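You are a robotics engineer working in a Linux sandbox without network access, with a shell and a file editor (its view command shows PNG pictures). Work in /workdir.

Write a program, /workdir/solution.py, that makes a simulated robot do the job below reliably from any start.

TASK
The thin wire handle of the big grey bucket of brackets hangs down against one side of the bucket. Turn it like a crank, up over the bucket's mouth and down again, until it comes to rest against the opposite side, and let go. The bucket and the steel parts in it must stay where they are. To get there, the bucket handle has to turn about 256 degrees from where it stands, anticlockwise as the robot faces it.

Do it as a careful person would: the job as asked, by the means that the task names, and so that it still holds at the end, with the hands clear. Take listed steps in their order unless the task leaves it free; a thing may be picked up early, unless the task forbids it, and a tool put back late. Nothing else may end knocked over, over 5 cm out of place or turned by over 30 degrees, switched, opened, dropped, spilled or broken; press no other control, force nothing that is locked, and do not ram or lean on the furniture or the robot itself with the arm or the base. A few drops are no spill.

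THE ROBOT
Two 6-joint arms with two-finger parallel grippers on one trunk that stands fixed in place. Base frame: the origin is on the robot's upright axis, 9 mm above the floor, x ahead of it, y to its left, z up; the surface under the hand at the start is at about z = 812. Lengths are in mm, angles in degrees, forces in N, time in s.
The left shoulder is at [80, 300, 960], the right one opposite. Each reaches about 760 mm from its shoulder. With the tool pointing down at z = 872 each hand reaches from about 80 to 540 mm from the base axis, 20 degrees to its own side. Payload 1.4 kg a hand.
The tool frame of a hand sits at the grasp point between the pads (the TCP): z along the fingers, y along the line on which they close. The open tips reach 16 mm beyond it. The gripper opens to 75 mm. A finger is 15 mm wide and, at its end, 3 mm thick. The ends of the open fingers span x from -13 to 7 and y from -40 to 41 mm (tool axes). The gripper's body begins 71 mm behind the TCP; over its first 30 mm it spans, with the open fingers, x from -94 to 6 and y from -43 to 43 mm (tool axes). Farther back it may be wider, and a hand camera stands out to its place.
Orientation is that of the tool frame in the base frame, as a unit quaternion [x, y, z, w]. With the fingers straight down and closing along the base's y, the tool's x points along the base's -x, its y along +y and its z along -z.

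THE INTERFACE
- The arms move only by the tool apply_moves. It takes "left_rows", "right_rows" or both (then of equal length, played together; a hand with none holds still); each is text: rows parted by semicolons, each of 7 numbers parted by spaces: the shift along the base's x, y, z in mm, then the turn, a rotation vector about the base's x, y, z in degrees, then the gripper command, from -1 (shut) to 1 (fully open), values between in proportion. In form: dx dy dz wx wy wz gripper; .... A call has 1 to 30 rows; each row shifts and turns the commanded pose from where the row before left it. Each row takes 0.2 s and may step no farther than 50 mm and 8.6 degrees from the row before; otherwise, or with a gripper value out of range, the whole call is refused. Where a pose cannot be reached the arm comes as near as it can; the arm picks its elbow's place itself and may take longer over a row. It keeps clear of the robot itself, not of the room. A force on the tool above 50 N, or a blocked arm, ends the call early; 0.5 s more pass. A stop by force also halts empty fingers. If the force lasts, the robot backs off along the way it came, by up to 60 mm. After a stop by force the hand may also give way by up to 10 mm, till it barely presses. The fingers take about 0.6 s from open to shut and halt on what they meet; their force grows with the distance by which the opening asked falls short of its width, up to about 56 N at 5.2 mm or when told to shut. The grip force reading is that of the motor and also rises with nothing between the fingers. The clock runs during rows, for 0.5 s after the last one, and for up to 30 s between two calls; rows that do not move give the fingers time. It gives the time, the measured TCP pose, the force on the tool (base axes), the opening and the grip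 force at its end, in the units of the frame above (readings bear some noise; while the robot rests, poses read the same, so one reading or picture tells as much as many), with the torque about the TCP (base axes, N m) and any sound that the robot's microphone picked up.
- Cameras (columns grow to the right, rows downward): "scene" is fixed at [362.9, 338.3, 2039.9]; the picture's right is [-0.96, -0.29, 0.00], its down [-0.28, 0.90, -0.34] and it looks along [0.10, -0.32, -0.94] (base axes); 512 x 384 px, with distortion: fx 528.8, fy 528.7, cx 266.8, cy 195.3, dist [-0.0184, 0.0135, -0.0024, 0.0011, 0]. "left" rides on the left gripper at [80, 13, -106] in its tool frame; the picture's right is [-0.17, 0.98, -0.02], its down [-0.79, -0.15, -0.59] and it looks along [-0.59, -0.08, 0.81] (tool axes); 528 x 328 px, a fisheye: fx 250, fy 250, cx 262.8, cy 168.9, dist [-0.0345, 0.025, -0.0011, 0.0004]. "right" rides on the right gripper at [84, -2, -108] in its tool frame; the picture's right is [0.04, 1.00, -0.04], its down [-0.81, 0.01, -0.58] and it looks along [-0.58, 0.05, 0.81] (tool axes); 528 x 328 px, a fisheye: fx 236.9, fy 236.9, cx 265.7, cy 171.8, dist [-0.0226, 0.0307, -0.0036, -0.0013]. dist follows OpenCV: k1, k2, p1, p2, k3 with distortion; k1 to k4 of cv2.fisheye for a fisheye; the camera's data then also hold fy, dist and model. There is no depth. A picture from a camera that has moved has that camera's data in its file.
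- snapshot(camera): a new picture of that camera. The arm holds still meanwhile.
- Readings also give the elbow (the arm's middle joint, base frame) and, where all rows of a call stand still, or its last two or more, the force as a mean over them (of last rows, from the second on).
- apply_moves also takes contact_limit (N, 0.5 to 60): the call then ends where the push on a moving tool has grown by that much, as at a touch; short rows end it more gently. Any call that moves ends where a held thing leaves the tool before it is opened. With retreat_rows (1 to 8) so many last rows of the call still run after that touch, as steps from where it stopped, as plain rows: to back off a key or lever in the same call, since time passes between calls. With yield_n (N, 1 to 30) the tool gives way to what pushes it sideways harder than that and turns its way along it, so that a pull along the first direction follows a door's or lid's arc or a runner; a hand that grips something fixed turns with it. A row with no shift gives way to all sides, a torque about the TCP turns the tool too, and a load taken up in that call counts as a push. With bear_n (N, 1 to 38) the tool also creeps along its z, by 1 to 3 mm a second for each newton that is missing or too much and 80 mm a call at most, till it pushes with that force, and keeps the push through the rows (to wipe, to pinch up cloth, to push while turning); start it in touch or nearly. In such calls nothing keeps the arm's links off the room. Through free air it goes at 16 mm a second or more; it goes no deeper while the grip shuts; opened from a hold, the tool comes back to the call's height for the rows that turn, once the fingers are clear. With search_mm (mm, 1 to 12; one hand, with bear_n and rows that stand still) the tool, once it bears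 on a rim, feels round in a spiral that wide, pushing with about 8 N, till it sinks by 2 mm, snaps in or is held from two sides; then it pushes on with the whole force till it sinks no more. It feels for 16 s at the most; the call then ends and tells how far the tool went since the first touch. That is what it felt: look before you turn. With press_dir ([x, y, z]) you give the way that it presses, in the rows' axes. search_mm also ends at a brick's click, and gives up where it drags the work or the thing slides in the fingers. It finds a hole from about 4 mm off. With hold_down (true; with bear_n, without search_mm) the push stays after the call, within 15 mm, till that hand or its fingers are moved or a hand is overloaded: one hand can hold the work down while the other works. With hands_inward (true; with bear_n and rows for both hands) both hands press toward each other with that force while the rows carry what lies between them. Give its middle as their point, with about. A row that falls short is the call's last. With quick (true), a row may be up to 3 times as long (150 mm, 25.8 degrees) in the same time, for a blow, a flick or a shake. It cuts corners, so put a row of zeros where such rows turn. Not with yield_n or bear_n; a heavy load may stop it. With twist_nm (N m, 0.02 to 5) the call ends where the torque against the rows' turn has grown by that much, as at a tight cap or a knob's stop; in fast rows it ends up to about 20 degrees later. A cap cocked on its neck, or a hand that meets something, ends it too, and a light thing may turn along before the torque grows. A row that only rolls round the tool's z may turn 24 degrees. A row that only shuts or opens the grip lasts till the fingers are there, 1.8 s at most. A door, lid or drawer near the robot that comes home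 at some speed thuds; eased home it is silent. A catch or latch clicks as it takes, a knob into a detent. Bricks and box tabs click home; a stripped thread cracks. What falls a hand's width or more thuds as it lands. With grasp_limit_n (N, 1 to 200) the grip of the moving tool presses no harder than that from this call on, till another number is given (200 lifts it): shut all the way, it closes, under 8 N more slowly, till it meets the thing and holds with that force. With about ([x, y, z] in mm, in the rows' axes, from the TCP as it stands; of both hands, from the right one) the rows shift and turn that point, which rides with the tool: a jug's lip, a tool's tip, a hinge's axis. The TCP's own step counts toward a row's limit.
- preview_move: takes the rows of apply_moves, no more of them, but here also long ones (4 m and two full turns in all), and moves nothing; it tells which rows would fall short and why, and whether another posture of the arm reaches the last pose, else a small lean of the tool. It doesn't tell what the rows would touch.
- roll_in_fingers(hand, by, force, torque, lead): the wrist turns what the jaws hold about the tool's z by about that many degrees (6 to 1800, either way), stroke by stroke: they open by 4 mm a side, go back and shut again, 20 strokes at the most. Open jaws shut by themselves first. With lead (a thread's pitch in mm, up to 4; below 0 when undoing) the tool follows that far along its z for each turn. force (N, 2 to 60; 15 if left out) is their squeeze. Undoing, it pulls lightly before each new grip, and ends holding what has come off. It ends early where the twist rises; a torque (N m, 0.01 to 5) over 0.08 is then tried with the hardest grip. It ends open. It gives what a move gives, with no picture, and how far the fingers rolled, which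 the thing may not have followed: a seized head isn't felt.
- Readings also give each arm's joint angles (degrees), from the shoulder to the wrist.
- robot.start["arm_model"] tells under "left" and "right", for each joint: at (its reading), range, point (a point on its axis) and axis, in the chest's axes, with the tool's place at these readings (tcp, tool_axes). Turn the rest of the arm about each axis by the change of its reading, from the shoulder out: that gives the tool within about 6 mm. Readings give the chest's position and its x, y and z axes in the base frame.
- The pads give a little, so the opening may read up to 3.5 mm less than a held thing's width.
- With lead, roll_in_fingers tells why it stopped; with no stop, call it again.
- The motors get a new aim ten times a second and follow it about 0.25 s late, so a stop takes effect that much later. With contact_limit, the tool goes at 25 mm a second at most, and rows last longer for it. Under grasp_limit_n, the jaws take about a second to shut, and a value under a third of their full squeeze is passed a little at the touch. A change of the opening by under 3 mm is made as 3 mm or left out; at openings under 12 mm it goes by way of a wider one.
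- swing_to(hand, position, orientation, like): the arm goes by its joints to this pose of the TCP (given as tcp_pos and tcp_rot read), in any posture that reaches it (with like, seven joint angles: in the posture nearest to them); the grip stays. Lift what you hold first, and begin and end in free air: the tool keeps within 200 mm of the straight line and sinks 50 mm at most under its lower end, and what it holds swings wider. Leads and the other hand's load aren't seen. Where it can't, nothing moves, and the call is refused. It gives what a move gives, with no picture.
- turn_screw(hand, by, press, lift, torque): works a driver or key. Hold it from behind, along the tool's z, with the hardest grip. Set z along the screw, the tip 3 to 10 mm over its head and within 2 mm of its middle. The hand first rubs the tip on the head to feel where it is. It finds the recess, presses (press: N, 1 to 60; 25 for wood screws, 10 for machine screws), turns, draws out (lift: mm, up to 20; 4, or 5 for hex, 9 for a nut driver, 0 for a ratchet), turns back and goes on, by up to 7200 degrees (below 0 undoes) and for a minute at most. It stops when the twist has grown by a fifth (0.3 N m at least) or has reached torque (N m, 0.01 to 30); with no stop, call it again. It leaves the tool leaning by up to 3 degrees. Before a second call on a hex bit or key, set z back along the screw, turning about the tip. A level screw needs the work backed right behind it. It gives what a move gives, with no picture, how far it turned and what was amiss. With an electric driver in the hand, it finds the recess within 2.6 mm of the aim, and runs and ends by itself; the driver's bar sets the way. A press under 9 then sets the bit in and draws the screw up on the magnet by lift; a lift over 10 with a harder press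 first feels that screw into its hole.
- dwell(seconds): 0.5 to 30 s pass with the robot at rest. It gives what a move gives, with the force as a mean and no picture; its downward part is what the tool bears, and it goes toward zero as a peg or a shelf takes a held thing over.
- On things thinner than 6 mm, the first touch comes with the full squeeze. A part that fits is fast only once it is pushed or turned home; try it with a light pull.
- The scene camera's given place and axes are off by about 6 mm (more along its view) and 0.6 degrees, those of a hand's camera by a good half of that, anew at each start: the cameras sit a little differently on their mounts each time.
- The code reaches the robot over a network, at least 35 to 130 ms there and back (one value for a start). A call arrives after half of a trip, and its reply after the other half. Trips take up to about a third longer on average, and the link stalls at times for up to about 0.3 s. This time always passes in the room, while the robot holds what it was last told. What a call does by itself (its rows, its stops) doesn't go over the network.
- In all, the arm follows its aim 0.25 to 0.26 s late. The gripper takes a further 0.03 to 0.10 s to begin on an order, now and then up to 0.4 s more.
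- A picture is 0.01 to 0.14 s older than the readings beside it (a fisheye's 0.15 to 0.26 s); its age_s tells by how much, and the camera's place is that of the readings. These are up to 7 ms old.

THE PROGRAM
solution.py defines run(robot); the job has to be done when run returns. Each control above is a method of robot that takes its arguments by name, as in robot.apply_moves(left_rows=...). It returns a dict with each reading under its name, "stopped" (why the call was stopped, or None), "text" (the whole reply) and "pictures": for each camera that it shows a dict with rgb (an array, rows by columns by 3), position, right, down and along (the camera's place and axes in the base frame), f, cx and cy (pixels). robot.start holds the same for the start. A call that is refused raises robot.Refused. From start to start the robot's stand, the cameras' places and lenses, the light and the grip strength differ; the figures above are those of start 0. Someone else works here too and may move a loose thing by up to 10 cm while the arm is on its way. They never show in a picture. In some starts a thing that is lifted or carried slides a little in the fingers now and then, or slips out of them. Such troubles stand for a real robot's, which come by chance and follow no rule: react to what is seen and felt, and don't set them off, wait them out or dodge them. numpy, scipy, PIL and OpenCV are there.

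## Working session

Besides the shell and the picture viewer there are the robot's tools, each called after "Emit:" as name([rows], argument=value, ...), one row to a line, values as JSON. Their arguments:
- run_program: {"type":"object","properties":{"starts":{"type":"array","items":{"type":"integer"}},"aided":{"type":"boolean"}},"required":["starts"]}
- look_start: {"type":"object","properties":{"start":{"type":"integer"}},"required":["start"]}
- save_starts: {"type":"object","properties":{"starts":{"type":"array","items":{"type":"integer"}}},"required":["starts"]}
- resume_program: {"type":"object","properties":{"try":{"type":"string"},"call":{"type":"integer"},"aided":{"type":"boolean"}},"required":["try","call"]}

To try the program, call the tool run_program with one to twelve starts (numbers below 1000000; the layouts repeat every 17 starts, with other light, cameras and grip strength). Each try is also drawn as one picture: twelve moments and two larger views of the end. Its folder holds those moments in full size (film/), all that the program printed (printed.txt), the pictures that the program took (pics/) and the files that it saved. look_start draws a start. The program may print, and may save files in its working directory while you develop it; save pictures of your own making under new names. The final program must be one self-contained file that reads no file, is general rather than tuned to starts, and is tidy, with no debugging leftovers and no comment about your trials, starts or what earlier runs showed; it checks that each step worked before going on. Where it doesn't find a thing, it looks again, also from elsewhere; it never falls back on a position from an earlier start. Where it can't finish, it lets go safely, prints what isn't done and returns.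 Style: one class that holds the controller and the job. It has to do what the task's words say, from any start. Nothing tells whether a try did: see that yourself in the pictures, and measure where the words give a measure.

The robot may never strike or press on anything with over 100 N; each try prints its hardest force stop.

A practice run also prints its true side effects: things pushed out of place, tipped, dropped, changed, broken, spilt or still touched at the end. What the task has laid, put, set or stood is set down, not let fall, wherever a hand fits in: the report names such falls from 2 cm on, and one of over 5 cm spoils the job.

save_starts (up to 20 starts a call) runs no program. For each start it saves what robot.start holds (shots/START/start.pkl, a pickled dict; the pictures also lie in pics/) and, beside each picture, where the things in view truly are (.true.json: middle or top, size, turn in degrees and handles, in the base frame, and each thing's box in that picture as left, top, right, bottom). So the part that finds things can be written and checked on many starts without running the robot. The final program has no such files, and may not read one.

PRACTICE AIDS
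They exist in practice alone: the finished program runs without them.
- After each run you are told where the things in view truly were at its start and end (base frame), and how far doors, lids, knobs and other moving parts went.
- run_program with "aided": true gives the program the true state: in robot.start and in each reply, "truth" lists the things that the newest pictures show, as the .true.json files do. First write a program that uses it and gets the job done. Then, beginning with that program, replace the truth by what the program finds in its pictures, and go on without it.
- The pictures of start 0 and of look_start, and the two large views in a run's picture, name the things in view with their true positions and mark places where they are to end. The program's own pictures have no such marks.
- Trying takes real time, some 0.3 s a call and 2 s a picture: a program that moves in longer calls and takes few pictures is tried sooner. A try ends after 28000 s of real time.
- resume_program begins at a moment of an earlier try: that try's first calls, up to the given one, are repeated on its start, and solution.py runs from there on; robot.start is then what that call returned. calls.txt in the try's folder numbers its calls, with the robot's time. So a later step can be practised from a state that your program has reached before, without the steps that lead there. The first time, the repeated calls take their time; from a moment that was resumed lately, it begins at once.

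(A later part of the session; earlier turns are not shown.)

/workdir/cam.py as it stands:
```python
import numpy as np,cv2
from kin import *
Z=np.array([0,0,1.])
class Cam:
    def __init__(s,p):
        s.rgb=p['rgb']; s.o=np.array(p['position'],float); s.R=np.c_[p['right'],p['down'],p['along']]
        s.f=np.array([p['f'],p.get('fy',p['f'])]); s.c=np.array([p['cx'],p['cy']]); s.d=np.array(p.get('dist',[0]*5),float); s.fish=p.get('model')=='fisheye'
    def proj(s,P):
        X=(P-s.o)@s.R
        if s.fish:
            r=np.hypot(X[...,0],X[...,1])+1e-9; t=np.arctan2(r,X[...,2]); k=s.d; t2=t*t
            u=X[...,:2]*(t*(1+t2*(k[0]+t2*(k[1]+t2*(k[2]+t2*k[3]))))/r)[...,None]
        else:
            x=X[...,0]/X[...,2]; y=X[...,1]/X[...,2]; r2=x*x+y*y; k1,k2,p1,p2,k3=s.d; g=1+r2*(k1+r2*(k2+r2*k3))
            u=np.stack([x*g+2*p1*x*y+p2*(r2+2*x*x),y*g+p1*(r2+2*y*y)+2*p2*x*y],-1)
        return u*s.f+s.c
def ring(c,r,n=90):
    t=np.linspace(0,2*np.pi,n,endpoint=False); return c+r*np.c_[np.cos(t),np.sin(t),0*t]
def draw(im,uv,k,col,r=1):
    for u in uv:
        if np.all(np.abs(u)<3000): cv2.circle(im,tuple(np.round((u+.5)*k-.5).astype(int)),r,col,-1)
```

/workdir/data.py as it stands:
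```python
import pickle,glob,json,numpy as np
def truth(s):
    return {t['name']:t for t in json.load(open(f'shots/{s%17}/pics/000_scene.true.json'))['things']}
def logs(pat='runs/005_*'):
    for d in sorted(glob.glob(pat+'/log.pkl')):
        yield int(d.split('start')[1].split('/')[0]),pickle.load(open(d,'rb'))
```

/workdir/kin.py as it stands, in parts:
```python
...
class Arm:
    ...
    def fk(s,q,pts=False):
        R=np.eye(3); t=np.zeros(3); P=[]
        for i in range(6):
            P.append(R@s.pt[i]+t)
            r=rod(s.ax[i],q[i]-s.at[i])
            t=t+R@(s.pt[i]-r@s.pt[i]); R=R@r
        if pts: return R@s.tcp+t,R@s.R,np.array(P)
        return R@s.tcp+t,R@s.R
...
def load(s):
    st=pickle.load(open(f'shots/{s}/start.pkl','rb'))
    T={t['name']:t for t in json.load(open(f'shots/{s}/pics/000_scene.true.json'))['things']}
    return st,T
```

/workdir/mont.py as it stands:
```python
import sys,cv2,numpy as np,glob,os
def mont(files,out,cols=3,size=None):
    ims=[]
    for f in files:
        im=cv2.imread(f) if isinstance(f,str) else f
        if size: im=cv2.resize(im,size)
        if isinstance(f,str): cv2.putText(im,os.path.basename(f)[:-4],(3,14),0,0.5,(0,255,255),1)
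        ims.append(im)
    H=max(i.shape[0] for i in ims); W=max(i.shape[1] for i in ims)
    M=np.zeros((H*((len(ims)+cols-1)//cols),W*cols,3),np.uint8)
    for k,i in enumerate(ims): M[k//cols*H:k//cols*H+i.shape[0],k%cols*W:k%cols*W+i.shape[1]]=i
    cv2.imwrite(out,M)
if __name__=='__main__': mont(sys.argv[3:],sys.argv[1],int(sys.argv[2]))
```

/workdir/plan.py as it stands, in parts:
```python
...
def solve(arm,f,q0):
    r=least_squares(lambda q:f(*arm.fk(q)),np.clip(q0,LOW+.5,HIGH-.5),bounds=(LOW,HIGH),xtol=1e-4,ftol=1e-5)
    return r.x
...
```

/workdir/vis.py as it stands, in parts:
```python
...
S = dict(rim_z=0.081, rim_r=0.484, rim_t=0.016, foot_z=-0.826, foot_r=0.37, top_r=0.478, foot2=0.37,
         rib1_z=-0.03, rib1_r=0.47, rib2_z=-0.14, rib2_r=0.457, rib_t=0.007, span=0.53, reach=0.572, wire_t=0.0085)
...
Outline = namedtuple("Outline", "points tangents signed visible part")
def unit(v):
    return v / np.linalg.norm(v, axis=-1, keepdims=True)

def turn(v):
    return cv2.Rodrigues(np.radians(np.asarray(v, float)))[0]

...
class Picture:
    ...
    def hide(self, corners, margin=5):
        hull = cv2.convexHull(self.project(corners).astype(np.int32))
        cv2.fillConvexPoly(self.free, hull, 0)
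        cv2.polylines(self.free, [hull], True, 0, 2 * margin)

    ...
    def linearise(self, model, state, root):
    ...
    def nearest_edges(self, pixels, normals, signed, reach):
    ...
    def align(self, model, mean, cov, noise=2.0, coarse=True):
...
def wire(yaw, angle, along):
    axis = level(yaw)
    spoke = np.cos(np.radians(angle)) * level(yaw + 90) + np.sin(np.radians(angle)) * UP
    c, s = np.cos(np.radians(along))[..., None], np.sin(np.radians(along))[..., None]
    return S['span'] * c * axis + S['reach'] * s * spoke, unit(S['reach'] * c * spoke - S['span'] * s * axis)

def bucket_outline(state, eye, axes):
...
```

View /workdir/m.png

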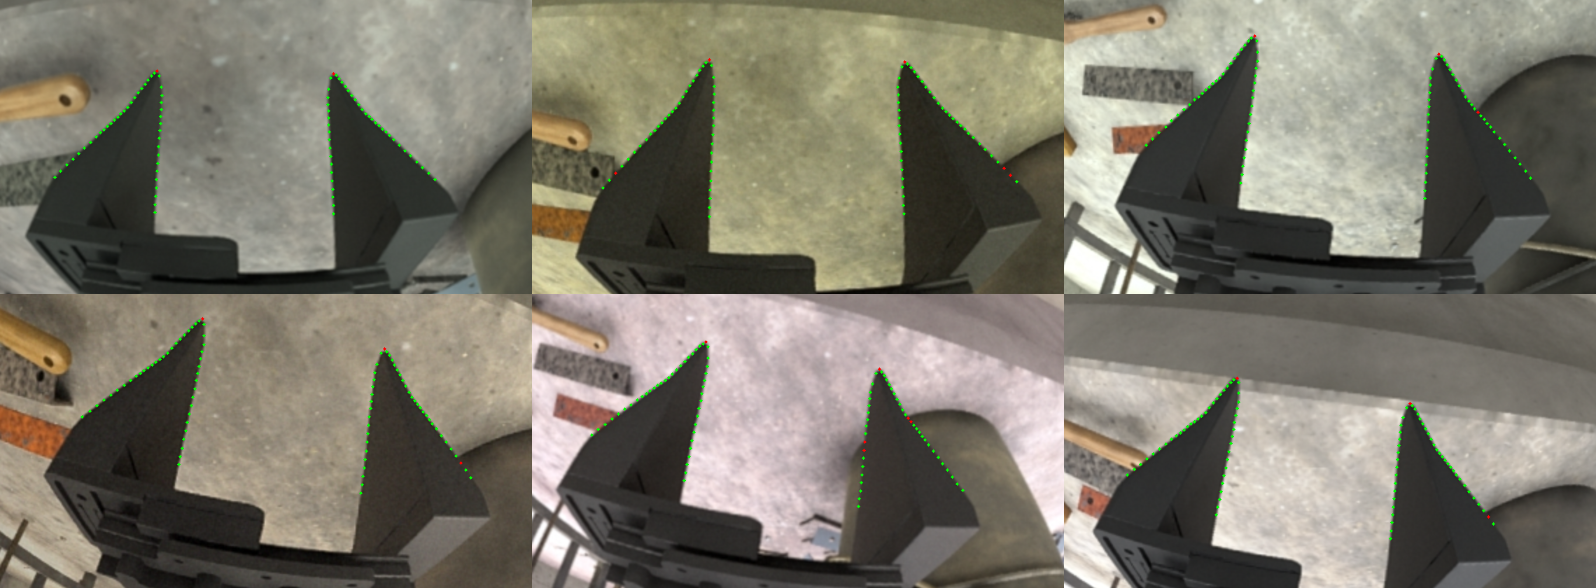

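```bash
cd /workdir; cat >> vis.py <<'E'

FINGER = np.array([[-42.1, 2.0, -25.6], [-17.1, 0.3, 1.2], [-4.2, 0.2, 15.2], [7.5, 0.4, 15.2],
                   [6.1, 3.0, 13.7], [6.4, 7.4, -12.3], [6.7, 13.3, -26.9], [6.8, 22.5, -49.1]])
FINGER_ROOT = np.array([[7, 23, -72], [-70, 2, -72], [-70, 23, -72]])
PALM = np.array([[x, y, z] for x in (-94, 7) for y in (-50, 50) for z in (-68, -100)], float)
MIRROR = np.array([1, -1, 1])

def finger_outline(opening, eye, axes):
    counts = [10, 6, 2, 1, 8, 8, 8]
    points = np.concatenate([a + np.outer((np.arange(n) + 0.5) / n, b - a) for a, b, n in zip(FINGER, FINGER[1:], counts)]) + [0, opening / 2, 0]
    tangents = np.repeat(unit(np.diff(FINGER, axis=0)), counts, 0)
    points, tangents = np.r_[points, points * MIRROR], np.r_[-tangents, tangents * MIRROR]
    every = np.ones(len(points), bool)
    return Outline((points - eye) @ axes, tangents @ axes, every, every, np.zeros(len(points), int))
E
cat > ds.py <<'E'
from vis import *
from data import *
from cam import draw
from mont import mont
np.set_printoptions(precision=1,suppress=True,linewidth=170)
def pose(r): return np.array(r['right_tcp_pos']),Rotation.from_quat(r['right_tcp_rot']).as_matrix()
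def mount(st):
    pic=Picture(st['pictures']['right']); p,R=pose(st); e=(pic.eye-p)@R; A=R.T@pic.axes
    f=lambda x:(e+A@x[:3],turn(x[3:])@A)
    x,_,su=pic.align(lambda x:finger_outline(st['right_gripper_width'],*f(x)),np.zeros(6),np.diag(np.array([2,2,6,.3,.3,.3])**2),noise=1)
    return f(x)
def handpic(e,M):
    pic=Picture(e[2]['pictures']['right']); w=e[3]['right_gripper_width']
    f=np.r_[FINGER,FINGER_ROOT]+[0,w/2,0]
    for c in (f,f*MIRROR,PALM): pic.hide((c-M[0])@M[1])
    return pic
def hand_model(x,p,R,M):
    R=turn(x[9:12])@R
    return bucket_outline(x,p+x[6:9]+R@M[0],R@M[1])
def true_state(s,e):
    T=truth(s); D=T['bucket']['size'][0]; h=[t for t in e[2]['truth'] if t['name']=='bucket handle'][0]
    return np.r_[h['pivot'],D,np.degrees(np.arctan2(h['axis'][1],h['axis'][0]))%360,h['now'],np.zeros(6)]
def show(pic,k=2):
    im=cv2.resize(pic.rgb[:,:,::-1],None,fx=k,fy=k,interpolation=cv2.INTER_CUBIC); px,nm,off,fo,pa,w=pic.dbg
    im[cv2.resize(pic.free,None,fx=k,fy=k)==0,0]=120
    draw(im,px[fo],k,(0,255,0),k); draw(im,px[~fo],k,(0,0,255),k); return im
E
cat > t9.py <<'E'
from ds import *
import time
items=[]
sig=np.array([.1,.1,.1,.1,.1,.1,10,10,10,3,3,3])
for s,L in logs():
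    M=mount(L[0])
    for e in L[2:]:
        if e[1]=='right' and e[0] in('survey','pre','near','at',-6,26,58,122,154,186,218,'back'):
            items.append(dict(s=s,tag=e[0],pic=handpic(e,M),M=M,pose=pose(e[3]),x0=true_state(s,e)))
keys=[k for k in S if k not in('reach',)]; S0=dict(S); ps=np.array([{'foot_z':.002,'rim_z':.003,'rim_r':.003}.get(k,.02) for k in keys])
def full(y,it):
    old=dict(S); S.update(zip(keys,y[12:])); o=hand_model(y[:12],*it['pose'],it['M']); S.update(old); return o
for k in range(7):
    v=np.array([S[q] for q in keys]); H=np.diag(1/ps**2)*30; g=H@(np.array([S0[q] for q in keys])-v); t=time.time()
    for it in items:
        pic=it['pic']
        if k in(0,3,6): it['x'],_,it['su']=pic.align(lambda x:hand_model(x,*it['pose'],it['M']),it['x0'],np.diag(sig**2))
        sc=np.r_[np.ones(12),np.full(len(keys),.01)]
        px,nm,sl,sg,_=pic.linearise(lambda y:full(y,it),np.r_[it['x'],v],np.diag(sc))
        off,tr=pic.nearest_edges(px,nm,sg,8 if k<3 else 3); J=np.einsum('ni,nik->nk',nm,sl)/sc; w=tr/(1+(off/(4 if k<3 else 1))**2)
        A=J.T@(J*w[:,None]); b=J.T@(w*off); A[:12,:12]+=np.diag(1/sig**2); b[:12]+=(it['x0']-it['x'])/sig**2
        K=np.linalg.solve(A[:12,:12],A[:12,12:]); d=np.linalg.solve(A[:12,:12],b[:12]); it['K']=K,d
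        H+=A[12:,12:]-A[12:,:12]@K; g+=b[12:]-A[12:,:12]@d
    dv=np.linalg.solve(H,g); S.update(zip(keys,v+dv))
    for it in items: it['x']=it['x']+it['K'][1]-it['K'][0]@dv
    if k in(0,3,6): print(k,'%.0fs'%(time.time()-t),np.mean([it['su'] for it in items],0)*100,{q:round(float(S[q]),4) for q in S})
pickle.dump(S,open('S.pkl','wb'))
mont([show(it['pic']) for it in items[:12]],'m.png',3,(640,400))
for it in items:
    if it['tag'] in('survey','pre','at',58,154,218): print(it['s'],it['tag'],it['x'][6:],np.round(it['su']*100))
E
export OMP_NUM_THREADS=1 OPENBLAS_NUM_THREADS=1; time python3 t9.py
```

```text
0 23s [76.3 73.5 42.3 68.2] {'rim_z': 0.0787, 'rim_r': 0.4828, 'rim_t': 0.0157, 'foot_z': -0.8256, 'foot_r': 0.3702, 'top_r': 0.4721, 'foot2': 0.3699, 'rib1_z': -0.03, 'rib1_r': 0.4688, 'rib2_z': -0.1302, 'rib2_r': 0.456, 'rib_t': 0.0065, 'span': 0.5383, 'reach': 0.572, 'wire_t': 0.0065}
3 23s [79.6 71.9 70.6 77.4] {'rim_z': 0.0775, 'rim_r': 0.4817, 'rim_t': 0.0154, 'foot_z': -0.8258, 'foot_r': 0.3705, 'top_r': 0.4688, 'foot2': 0.3703, 'rib1_z': -0.0305, 'rib1_r': 0.4668, 'rib2_z': -0.1233, 'rib2_r': 0.455, 'rib_t': 0.0072, 'span': 0.5438, 'reach': 0.572, 'wire_t': 0.0049}
6 24s [79.9 72.5 73.1 88.3] {'rim_z': 0.0785, 'rim_r': 0.4832, 'rim_t': 0.0153, 'foot_z': -0.8263, 'foot_r': 0.3729, 'top_r': 0.4705, 'foot2': 0.3738, 'rib1_z': -0.0297, 'rib1_r': 0.4675, 'rib2_z': -0.1233, 'rib2_r': 0.4547, 'rib_t': 0.0077, 'span': 0.5264, 'reach': 0.572, 'wire_t': 0.0044}
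102 survey [-3.8 -1.4 -3.8 -0.1  1.7 -1.8] [84. 84. 73. 99.]
102 pre [ 0.8  1.4 -1.5  0.4  2.5 -0.9] [84. 66. 83. 78.]
102 at [ 0.8 -2.3 -3.5  0.7  2.2 -1.1] [85. 63. 62. 70.]
102 58 [-0.9 -0.6 -7.1  0.8  1.8 -1.6] [42. 84. 42. 89.]
102 154 [ -2.    2.7 -10.   -0.7  -0.4   1. ] [97. 77. 71. 95.]
102 218 [-1.2 -1.2 -9.6 -0.3 -0.7  0.2] [82. 59. 75. 95.]
104 survey [ -0.8  -1.3 -10.   -1.1   4.9  -2. ] [87. 85. 76. 97.]
104 pre [15.7  2.7 -9.1  0.7  4.4 -1.7] [80. 63. 90. 89.]
104 at [ 17.8  -1.5 -11.3   0.4   4.6  -1.3] [89. 80. 56. 69.]
104 58 [-11.2  17.1  -1.7   0.7   5.6   0.1] [ 0. 43.  0. 53.]
104 154 [ 11.5  -2.3 -13.9  -3.5   1.3   0.6] [100.  75.  65.  94.]
104 218 [ 13.5   1.3 -14.9  -2.4   1.2  -1.1] [ 98.  57.  78. 100.]
108 survey [  2.5   5.5 -16.5  -0.2   5.5  -1.2] [87. 86. 78. 95.]
108 pre [ 23.3   8.2 -13.4   2.2   5.6  -2. ] [83. 84. 80. 90.]
108 at [ 23.5   3.8 -14.8   1.6   5.4  -1.6] [88. 70. 74. 59.]
108 58 [  8.7   1.  -21.3   0.4   5.2  -2.8] [17. 74. 42. 85.]
108 154 [ 12.4  -1.3 -15.1  -4.4   2.7   0.1] [97. 75. 60. 91.]
108 218 [ 17.1   2.1 -15.4  -3.6   3.    0. ] [94. 61. 75. 75.]
109 survey [-3.2 -0.9 -3.1  0.2  2.1 -1.3] [88. 90. 71. 97.]
109 pre [ 4.2  0.8 -3.2  0.6  1.9 -0.3] [87. 81. 91. 90.]
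109 at [ 3.8 -2.4 -4.3  0.7  1.8 -0.2] [89. 73. 54. 63.]
109 58 [-0.9 -2.7 -7.1  0.7  1.8 -1. ] [  0.  85.  52. 100.]
109 154 [ 2.4 -0.5 -5.6 -0.6  0.5  1.1] [100.  77.  64.  94.]
109 218 [ 3.4 -0.2 -4.9 -0.2  0.3  0.9] [98. 64. 80. 83.]
110 survey [-3.6  1.   2.1 -1.2 -1.2 -0.9] [83. 78. 75. 95.]
110 pre [-5.4  4.1  2.6 -0.4 -1.1 -0.9] [85. 83. 75. 84.]
110 at [-5.5  1.2  2.8 -0.4 -1.  -1.1] [91. 48. 76. 84.]
110 58 [-2.7  0.1  0.9 -0.4 -1.1 -1.5] [42. 84. 62. 91.]
110 154 [-4.   1.1  0.8 -0.3 -0.8 -0.2] [91. 69. 95. 91.]
110 218 [-5.4 -3.2  1.4 -0.1 -0.8  0.1] [ 91.  77.  89. 100.]
113 survey [-2.1  7.1  6.5 -5.4 -4.2  0.4] [88. 85. 77. 96.]
113 pre [-8.4  8.6  2.6 -3.5 -5.2 -1.7] [92. 79. 83. 86.]
113 at [-7.6  6.2  3.1 -3.2 -5.3 -1.7] [90. 63. 67. 62.]
113 58 [-3.4  4.2  2.8 -3.5 -4.8 -0.6] [50. 86. 53. 95.]
113 154 [-11.2   5.7   6.6  -3.1  -1.6  -0.1] [100.  77.  82.  95.]
113 218 [-14.1   0.1   5.6  -2.5  -1.   -0.3] [ 99.  70.  88. 100.]
117 survey [-3.3  1.8  2.4 -0.8 -1.8  0. ] [79. 76. 81. 96.]
117 pre [-8.5  3.1  2.8 -1.8 -1.9 -0.2] [91. 82. 88. 86.]
117 at [-8.8 -0.2  2.2 -1.6 -1.8 -0.1] [87. 61. 76. 95.]
117 58 [-3.5 -0.8 -0.1 -0.9 -1.9 -1. ] [25. 79. 43. 94.]
117 154 [-1.3  1.   0.1 -1.3 -0.3  1.3] [100.  65.  72.  89.]
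117 218 [-2.7 -1.2  3.3 -1.  -0.7  1. ] [ 98.  73.  83. 100.]
118 survey [-7.6  1.7  7.5 -1.2 -3.  -1.2] [84. 74. 72. 97.]
118 pre [-16.1   4.9  11.7  -1.6  -3.5  -1. ] [89. 89. 71. 84.]
118 at [-17.7   2.5  11.3  -0.5  -3.1  -1. ] [82. 71. 85. 82.]
118 58 [-7.4 -0.1  9.4 -0.1 -3.3 -1.3] [25. 74. 50. 91.]
118 154 [-12.4   2.8   8.3   1.8  -2.8  -0.6] [100.  65.  89.  90.]
118 218 [-15.8  -5.3  10.2   1.8  -2.4   0.1] [ 91.  78.  94. 100.]
real	1m20.794s
user	1m17.019s
sys	0m3.392s
```

View /workdir/m.png

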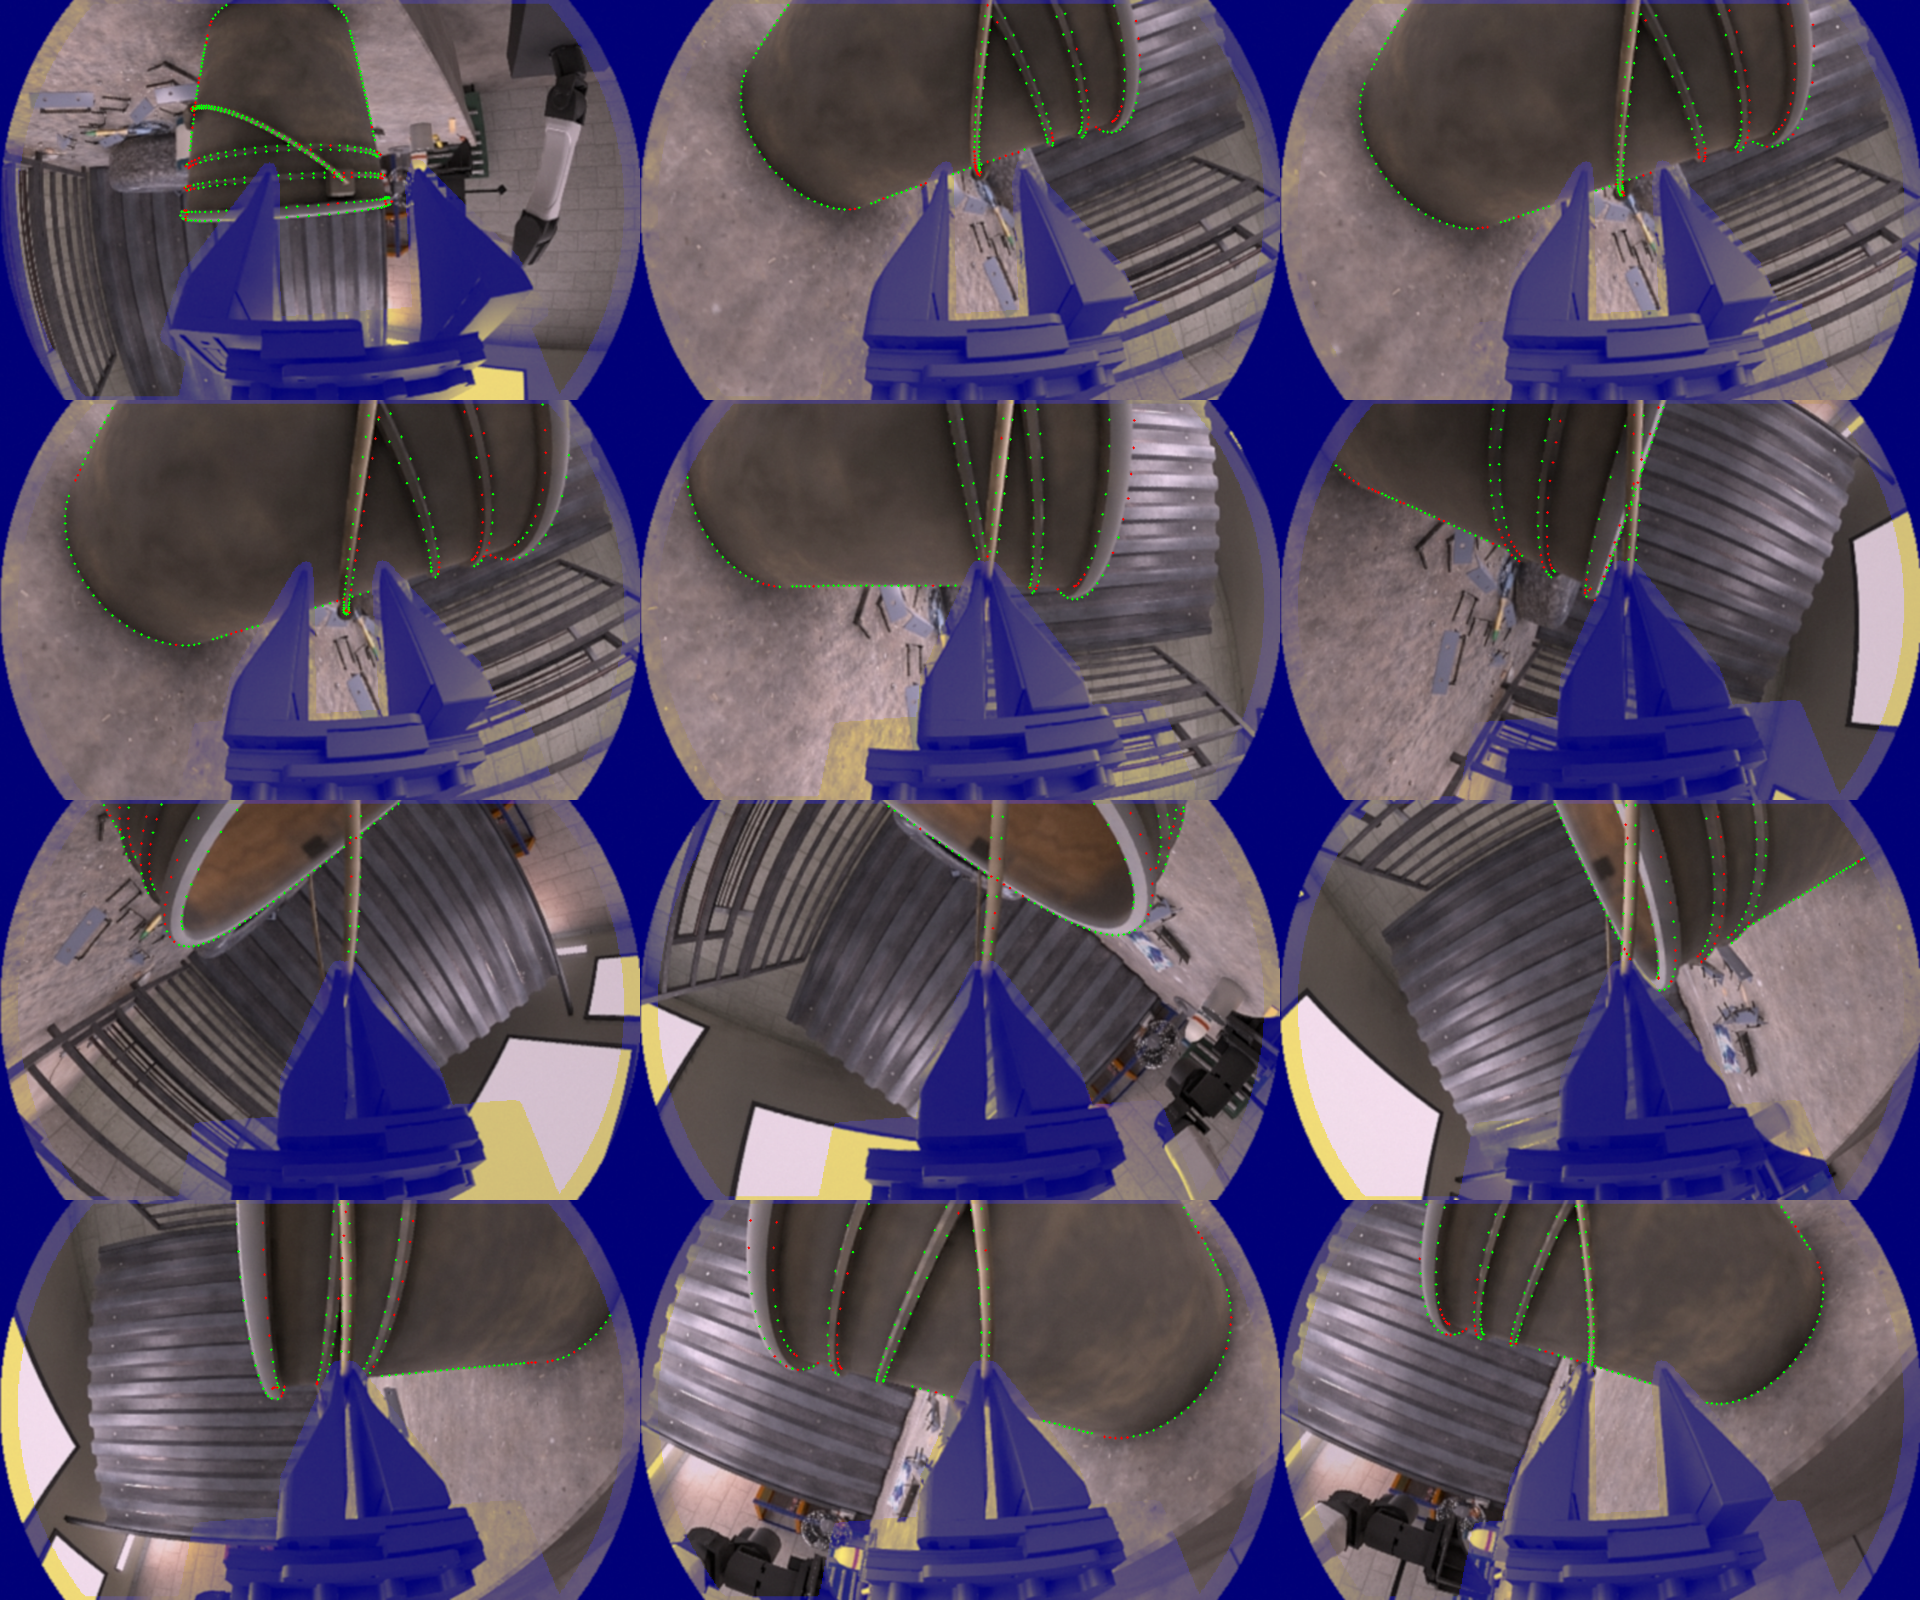

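```bash
cd /workdir; cat > t10.py <<'E'
from ds import *
S.update(pickle.load(open('S.pkl','rb')))
sig=np.array([.1,.1,.1,.1,.1,.1,12,12,12,3,3,3]); out={}
for s,L in logs():
    M=mount(L[0]); out[s]=[]
    for e in L[2:]:
        if e[1]=='right' and e[0] not in('shut',):
            x,P,su=handpic(e,M).align(lambda x:hand_model(x,*pose(e[3]),M),true_state(s,e),np.diag(sig**2))
            out[s].append((e[0],np.array(e[3]['right_joint angles'])[[0,1,3,4,5,6]],x,P,su,pose(e[3])))
pickle.dump(out,open('fits.pkl','wb'))
E
cat > t11.py <<'E'
from ds import *
from kin import Arm,least_squares
S.update(pickle.load(open('S.pkl','rb')))
out=pickle.load(open('fits.pkl','rb'))
for s,L in logs():
    arm=Arm(L[0],'right'); F=[f for f in out[s] if f[0] not in(58,90,122)]
    def err(q,d):
        p,R=arm.fk(q); p2,R2=arm.fk(q+d[:6]); return np.r_[p2-p,Rotation.from_matrix(R2@R.T).as_rotvec(degrees=True)]
    W=np.array([1/2]*3+[1/.4]*3)
    r=least_squares(lambda d:np.concatenate([(err(f[1],d)-f[2][6:])*W for f in F]),np.zeros(6))
    res=r.fun.reshape(-1,6)/W
    print(s,'dq',r.x,'rms',np.sqrt((res**2).mean(0)),'home',err(arm.at,r.x),'fkerr %.1f'%max(np.linalg.norm(arm.fk(f[1])[0]-f[5][0]) for f in F))
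    z=[]
    for f in out[s]:
        if f[0] in('at',-6,26,58,90,122,154,186,218):
            x=f[2]; p,R=f[5]; R=turn(x[9:])@R; p=p+x[6:9]
            W_=(x[:3]+x[3]*wire(x[4],x[5],np.arange(20,80,.5))[0]-p)@R; z.append(W_[np.abs(W_[:,0]).argmin(),1:])
    print('     wire y',np.array(z)[:,0],'z',np.array(z)[:,1])
E
export OMP_NUM_THREADS=1 OPENBLAS_NUM_THREADS=1; python3 t10.py; python3 t11.py
```

```text
102 dq [-0.1  0.6  0.   0.7  0.   1.1] rms [2.2 2.6 2.7 0.3 0.7 0.9] home [-3.9  0.1 -2.8 -0.1  1.3 -1.2] fkerr 0.7
     wire y [ 1.6  1.8  2.2  1.4  2.9 -2.  -1.7 -1.1 -1.1] z [11.8  8.5 13.2 11.7 21.6  8.  10.  11.1 13. ]
104 dq [-0.8  2.  -2.9  4.4  0.2  0.2] rms [5.3 5.7 3.2 0.9 1.7 0.8] home [-5.3 -4.8  2.8 -0.2  3.4 -0.9] fkerr 0.7
     wire y [ -1.1   1.1  -3.6 -28.2 -13.4   2.   -1.   -0.6  -0.7] z [ 7.9  7.2 19.7 -0.5 30.8 16.   7.5 12.2 11.3]
108 dq [ 0.1  2.9 -4.3  6.3  1.2  0.3] rms [7.6 8.  6.1 0.8 1.  1. ] home [-6.8 -2.7  4.2 -1.2  4.9 -0.2] fkerr 1.0
     wire y [  2.8   1.   -1.3 -14.5 -29.9  -1.3  -1.1  -0.9  -0.6] z [ 3.5  3.   9.9 23.5  9.5  1.9  3.9  4.9  5.1]
109 dq [-0.4  0.5 -0.2  0.9 -0.5  0.8] rms [2.1 2.4 0.7 0.4 0.3 0.7] home [-3.7 -0.6 -1.6  0.5  1.3 -1.2] fkerr 0.9
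     wire y [ 0.7  1.2  1.4  1.3 -6.  -2.  -1.4 -0.5 -0.8] z [ 9.7  9.5 13.4  8.4 13.   7.   8.4  9.6  9.2]
110 dq [ 0.4 -0.7  1.4 -1.4  0.8 -0.5] rms [2.  1.9 2.1 0.4 0.4 1. ] home [-1.1 -0.3 -2.1 -0.8 -0.6  0.9] fkerr 0.6
     wire y [-3.7  1.3  1.1  1.3  0.9 -1.3 -1.4 -0.6 -1.1] z [7.6 7.9 4.8 6.  8.3 6.2 7.7 9.1 9. ]
113 dq [ 1.6 -1.3  1.5 -2.1  2.5 -4.3] rms [3.8 3.8 4.6 0.4 0.3 1. ] home [ 2.9 -0.8  1.  -2.5 -1.9  5.8] fkerr 0.6
     wire y [ 0.4  1.4  1.6  1.3  1.  -1.3 -1.2 -0.9 -0.5] z [4.3 4.4 3.2 1.3 4.  2.6 3.6 5.2 4.7]
117 dq [-0.1 -0.9  1.6 -1.6 -0.6 -1.7] rms [1.9 2.2 1.9 0.3 0.5 0.9] home [-1.1 -0.4 -2.   0.6 -0.8  1.5] fkerr 0.7
     wire y [-1.4  1.1  1.4  1.1  0.6 -1.3 -1.3 -0.5 -0.8] z [11.1  9.7  9.2  6.8  9.3  7.5  9.4 10.8 10.4]
118 dq [ 0.4 -2.4  3.8 -4.4  0.6 -0.3] rms [4.7 4.1 4.6 0.4 0.5 0.7] home [ 0.9  0.5 -3.4 -0.6 -3.   0.7] fkerr 0.5
     wire y [-6.   1.3  1.5  1.3  0.7 -1.3 -0.8 -1.9 -0.7] z [10.7 10.6  9.5  8.7 10.2 10.  11.   5.4 12.4]
```

```bash
cd /workdir; sed -i 's/np.r_\[p2-p,/np.r_[p2-p+d[6:],/; s/for f in F\]),np.zeros(6))/for f in F]),np.zeros(9))/' t11.py; python3 t11.py | grep dq
```

```text
102 dq [ 0.   1.1 -0.1  0.4  0.1  1.1 -0.8 -2.2  2.6] rms [2.4 2.3 2.3 0.3 0.7 0.9] home [-3.5 -1.4 -2.6 -0.1  1.4 -1.1] fkerr 0.7
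104 dq [-0.4 -0.6 -0.1  4.1  0.3  0.2 11.   1.4 -8.8] rms [2.9 3.8 1.7 0.9 1.7 0.8] home [-4.8 -1.7 -1.4 -0.3  3.4 -0.6] fkerr 0.7
108 dq [ 0.1 -0.4  0.7  4.7  1.   0.3 20.2  3.6 -4.4] rms [2.3 3.  1.1 0.8 1.  1. ] home [-2.6  1.6  0.1 -1.   5.  -0.1] fkerr 1.0
109 dq [-0.   0.1 -0.   1.1 -0.3  0.8  2.9 -2.4 -1.5] rms [1.6 2.1 0.7 0.4 0.3 0.7] home [-1.9 -1.  -1.4  0.3  1.2 -0.9] fkerr 0.9
110 dq [ 0.2  0.   0.9 -1.5  0.7 -0.5 -3.   1.   2.8] rms [1.6 1.6 1.6 0.4 0.4 1. ] home [-1.7 -0.4 -1.6 -0.7 -0.6  0.7] fkerr 0.6
113 dq [ 0.6 -0.1  0.6 -2.5  2.  -4.4 -9.1  5.   2.6] rms [1.5 2.9 2.4 0.5 0.3 0.8] home [-1.8 -0.4 -0.6 -2.1 -1.9  5. ] fkerr 0.6
117 dq [-0.5 -0.1  1.  -1.6 -0.7 -1.7 -3.7  2.4  2.5] rms [1.4 2.  1.1 0.3 0.5 0.8] home [-2.   0.3 -1.5  0.7 -0.8  1.3] fkerr 0.7
118 dq [ -0.5  -0.2   1.4  -4.1   0.2  -0.4 -12.4   6.1   5.6] rms [2.1 1.6 1.5 0.4 0.6 0.5] home [-2.5  2.3 -0.9 -0.2 -3.  -0.1] fkerr 0.5
```

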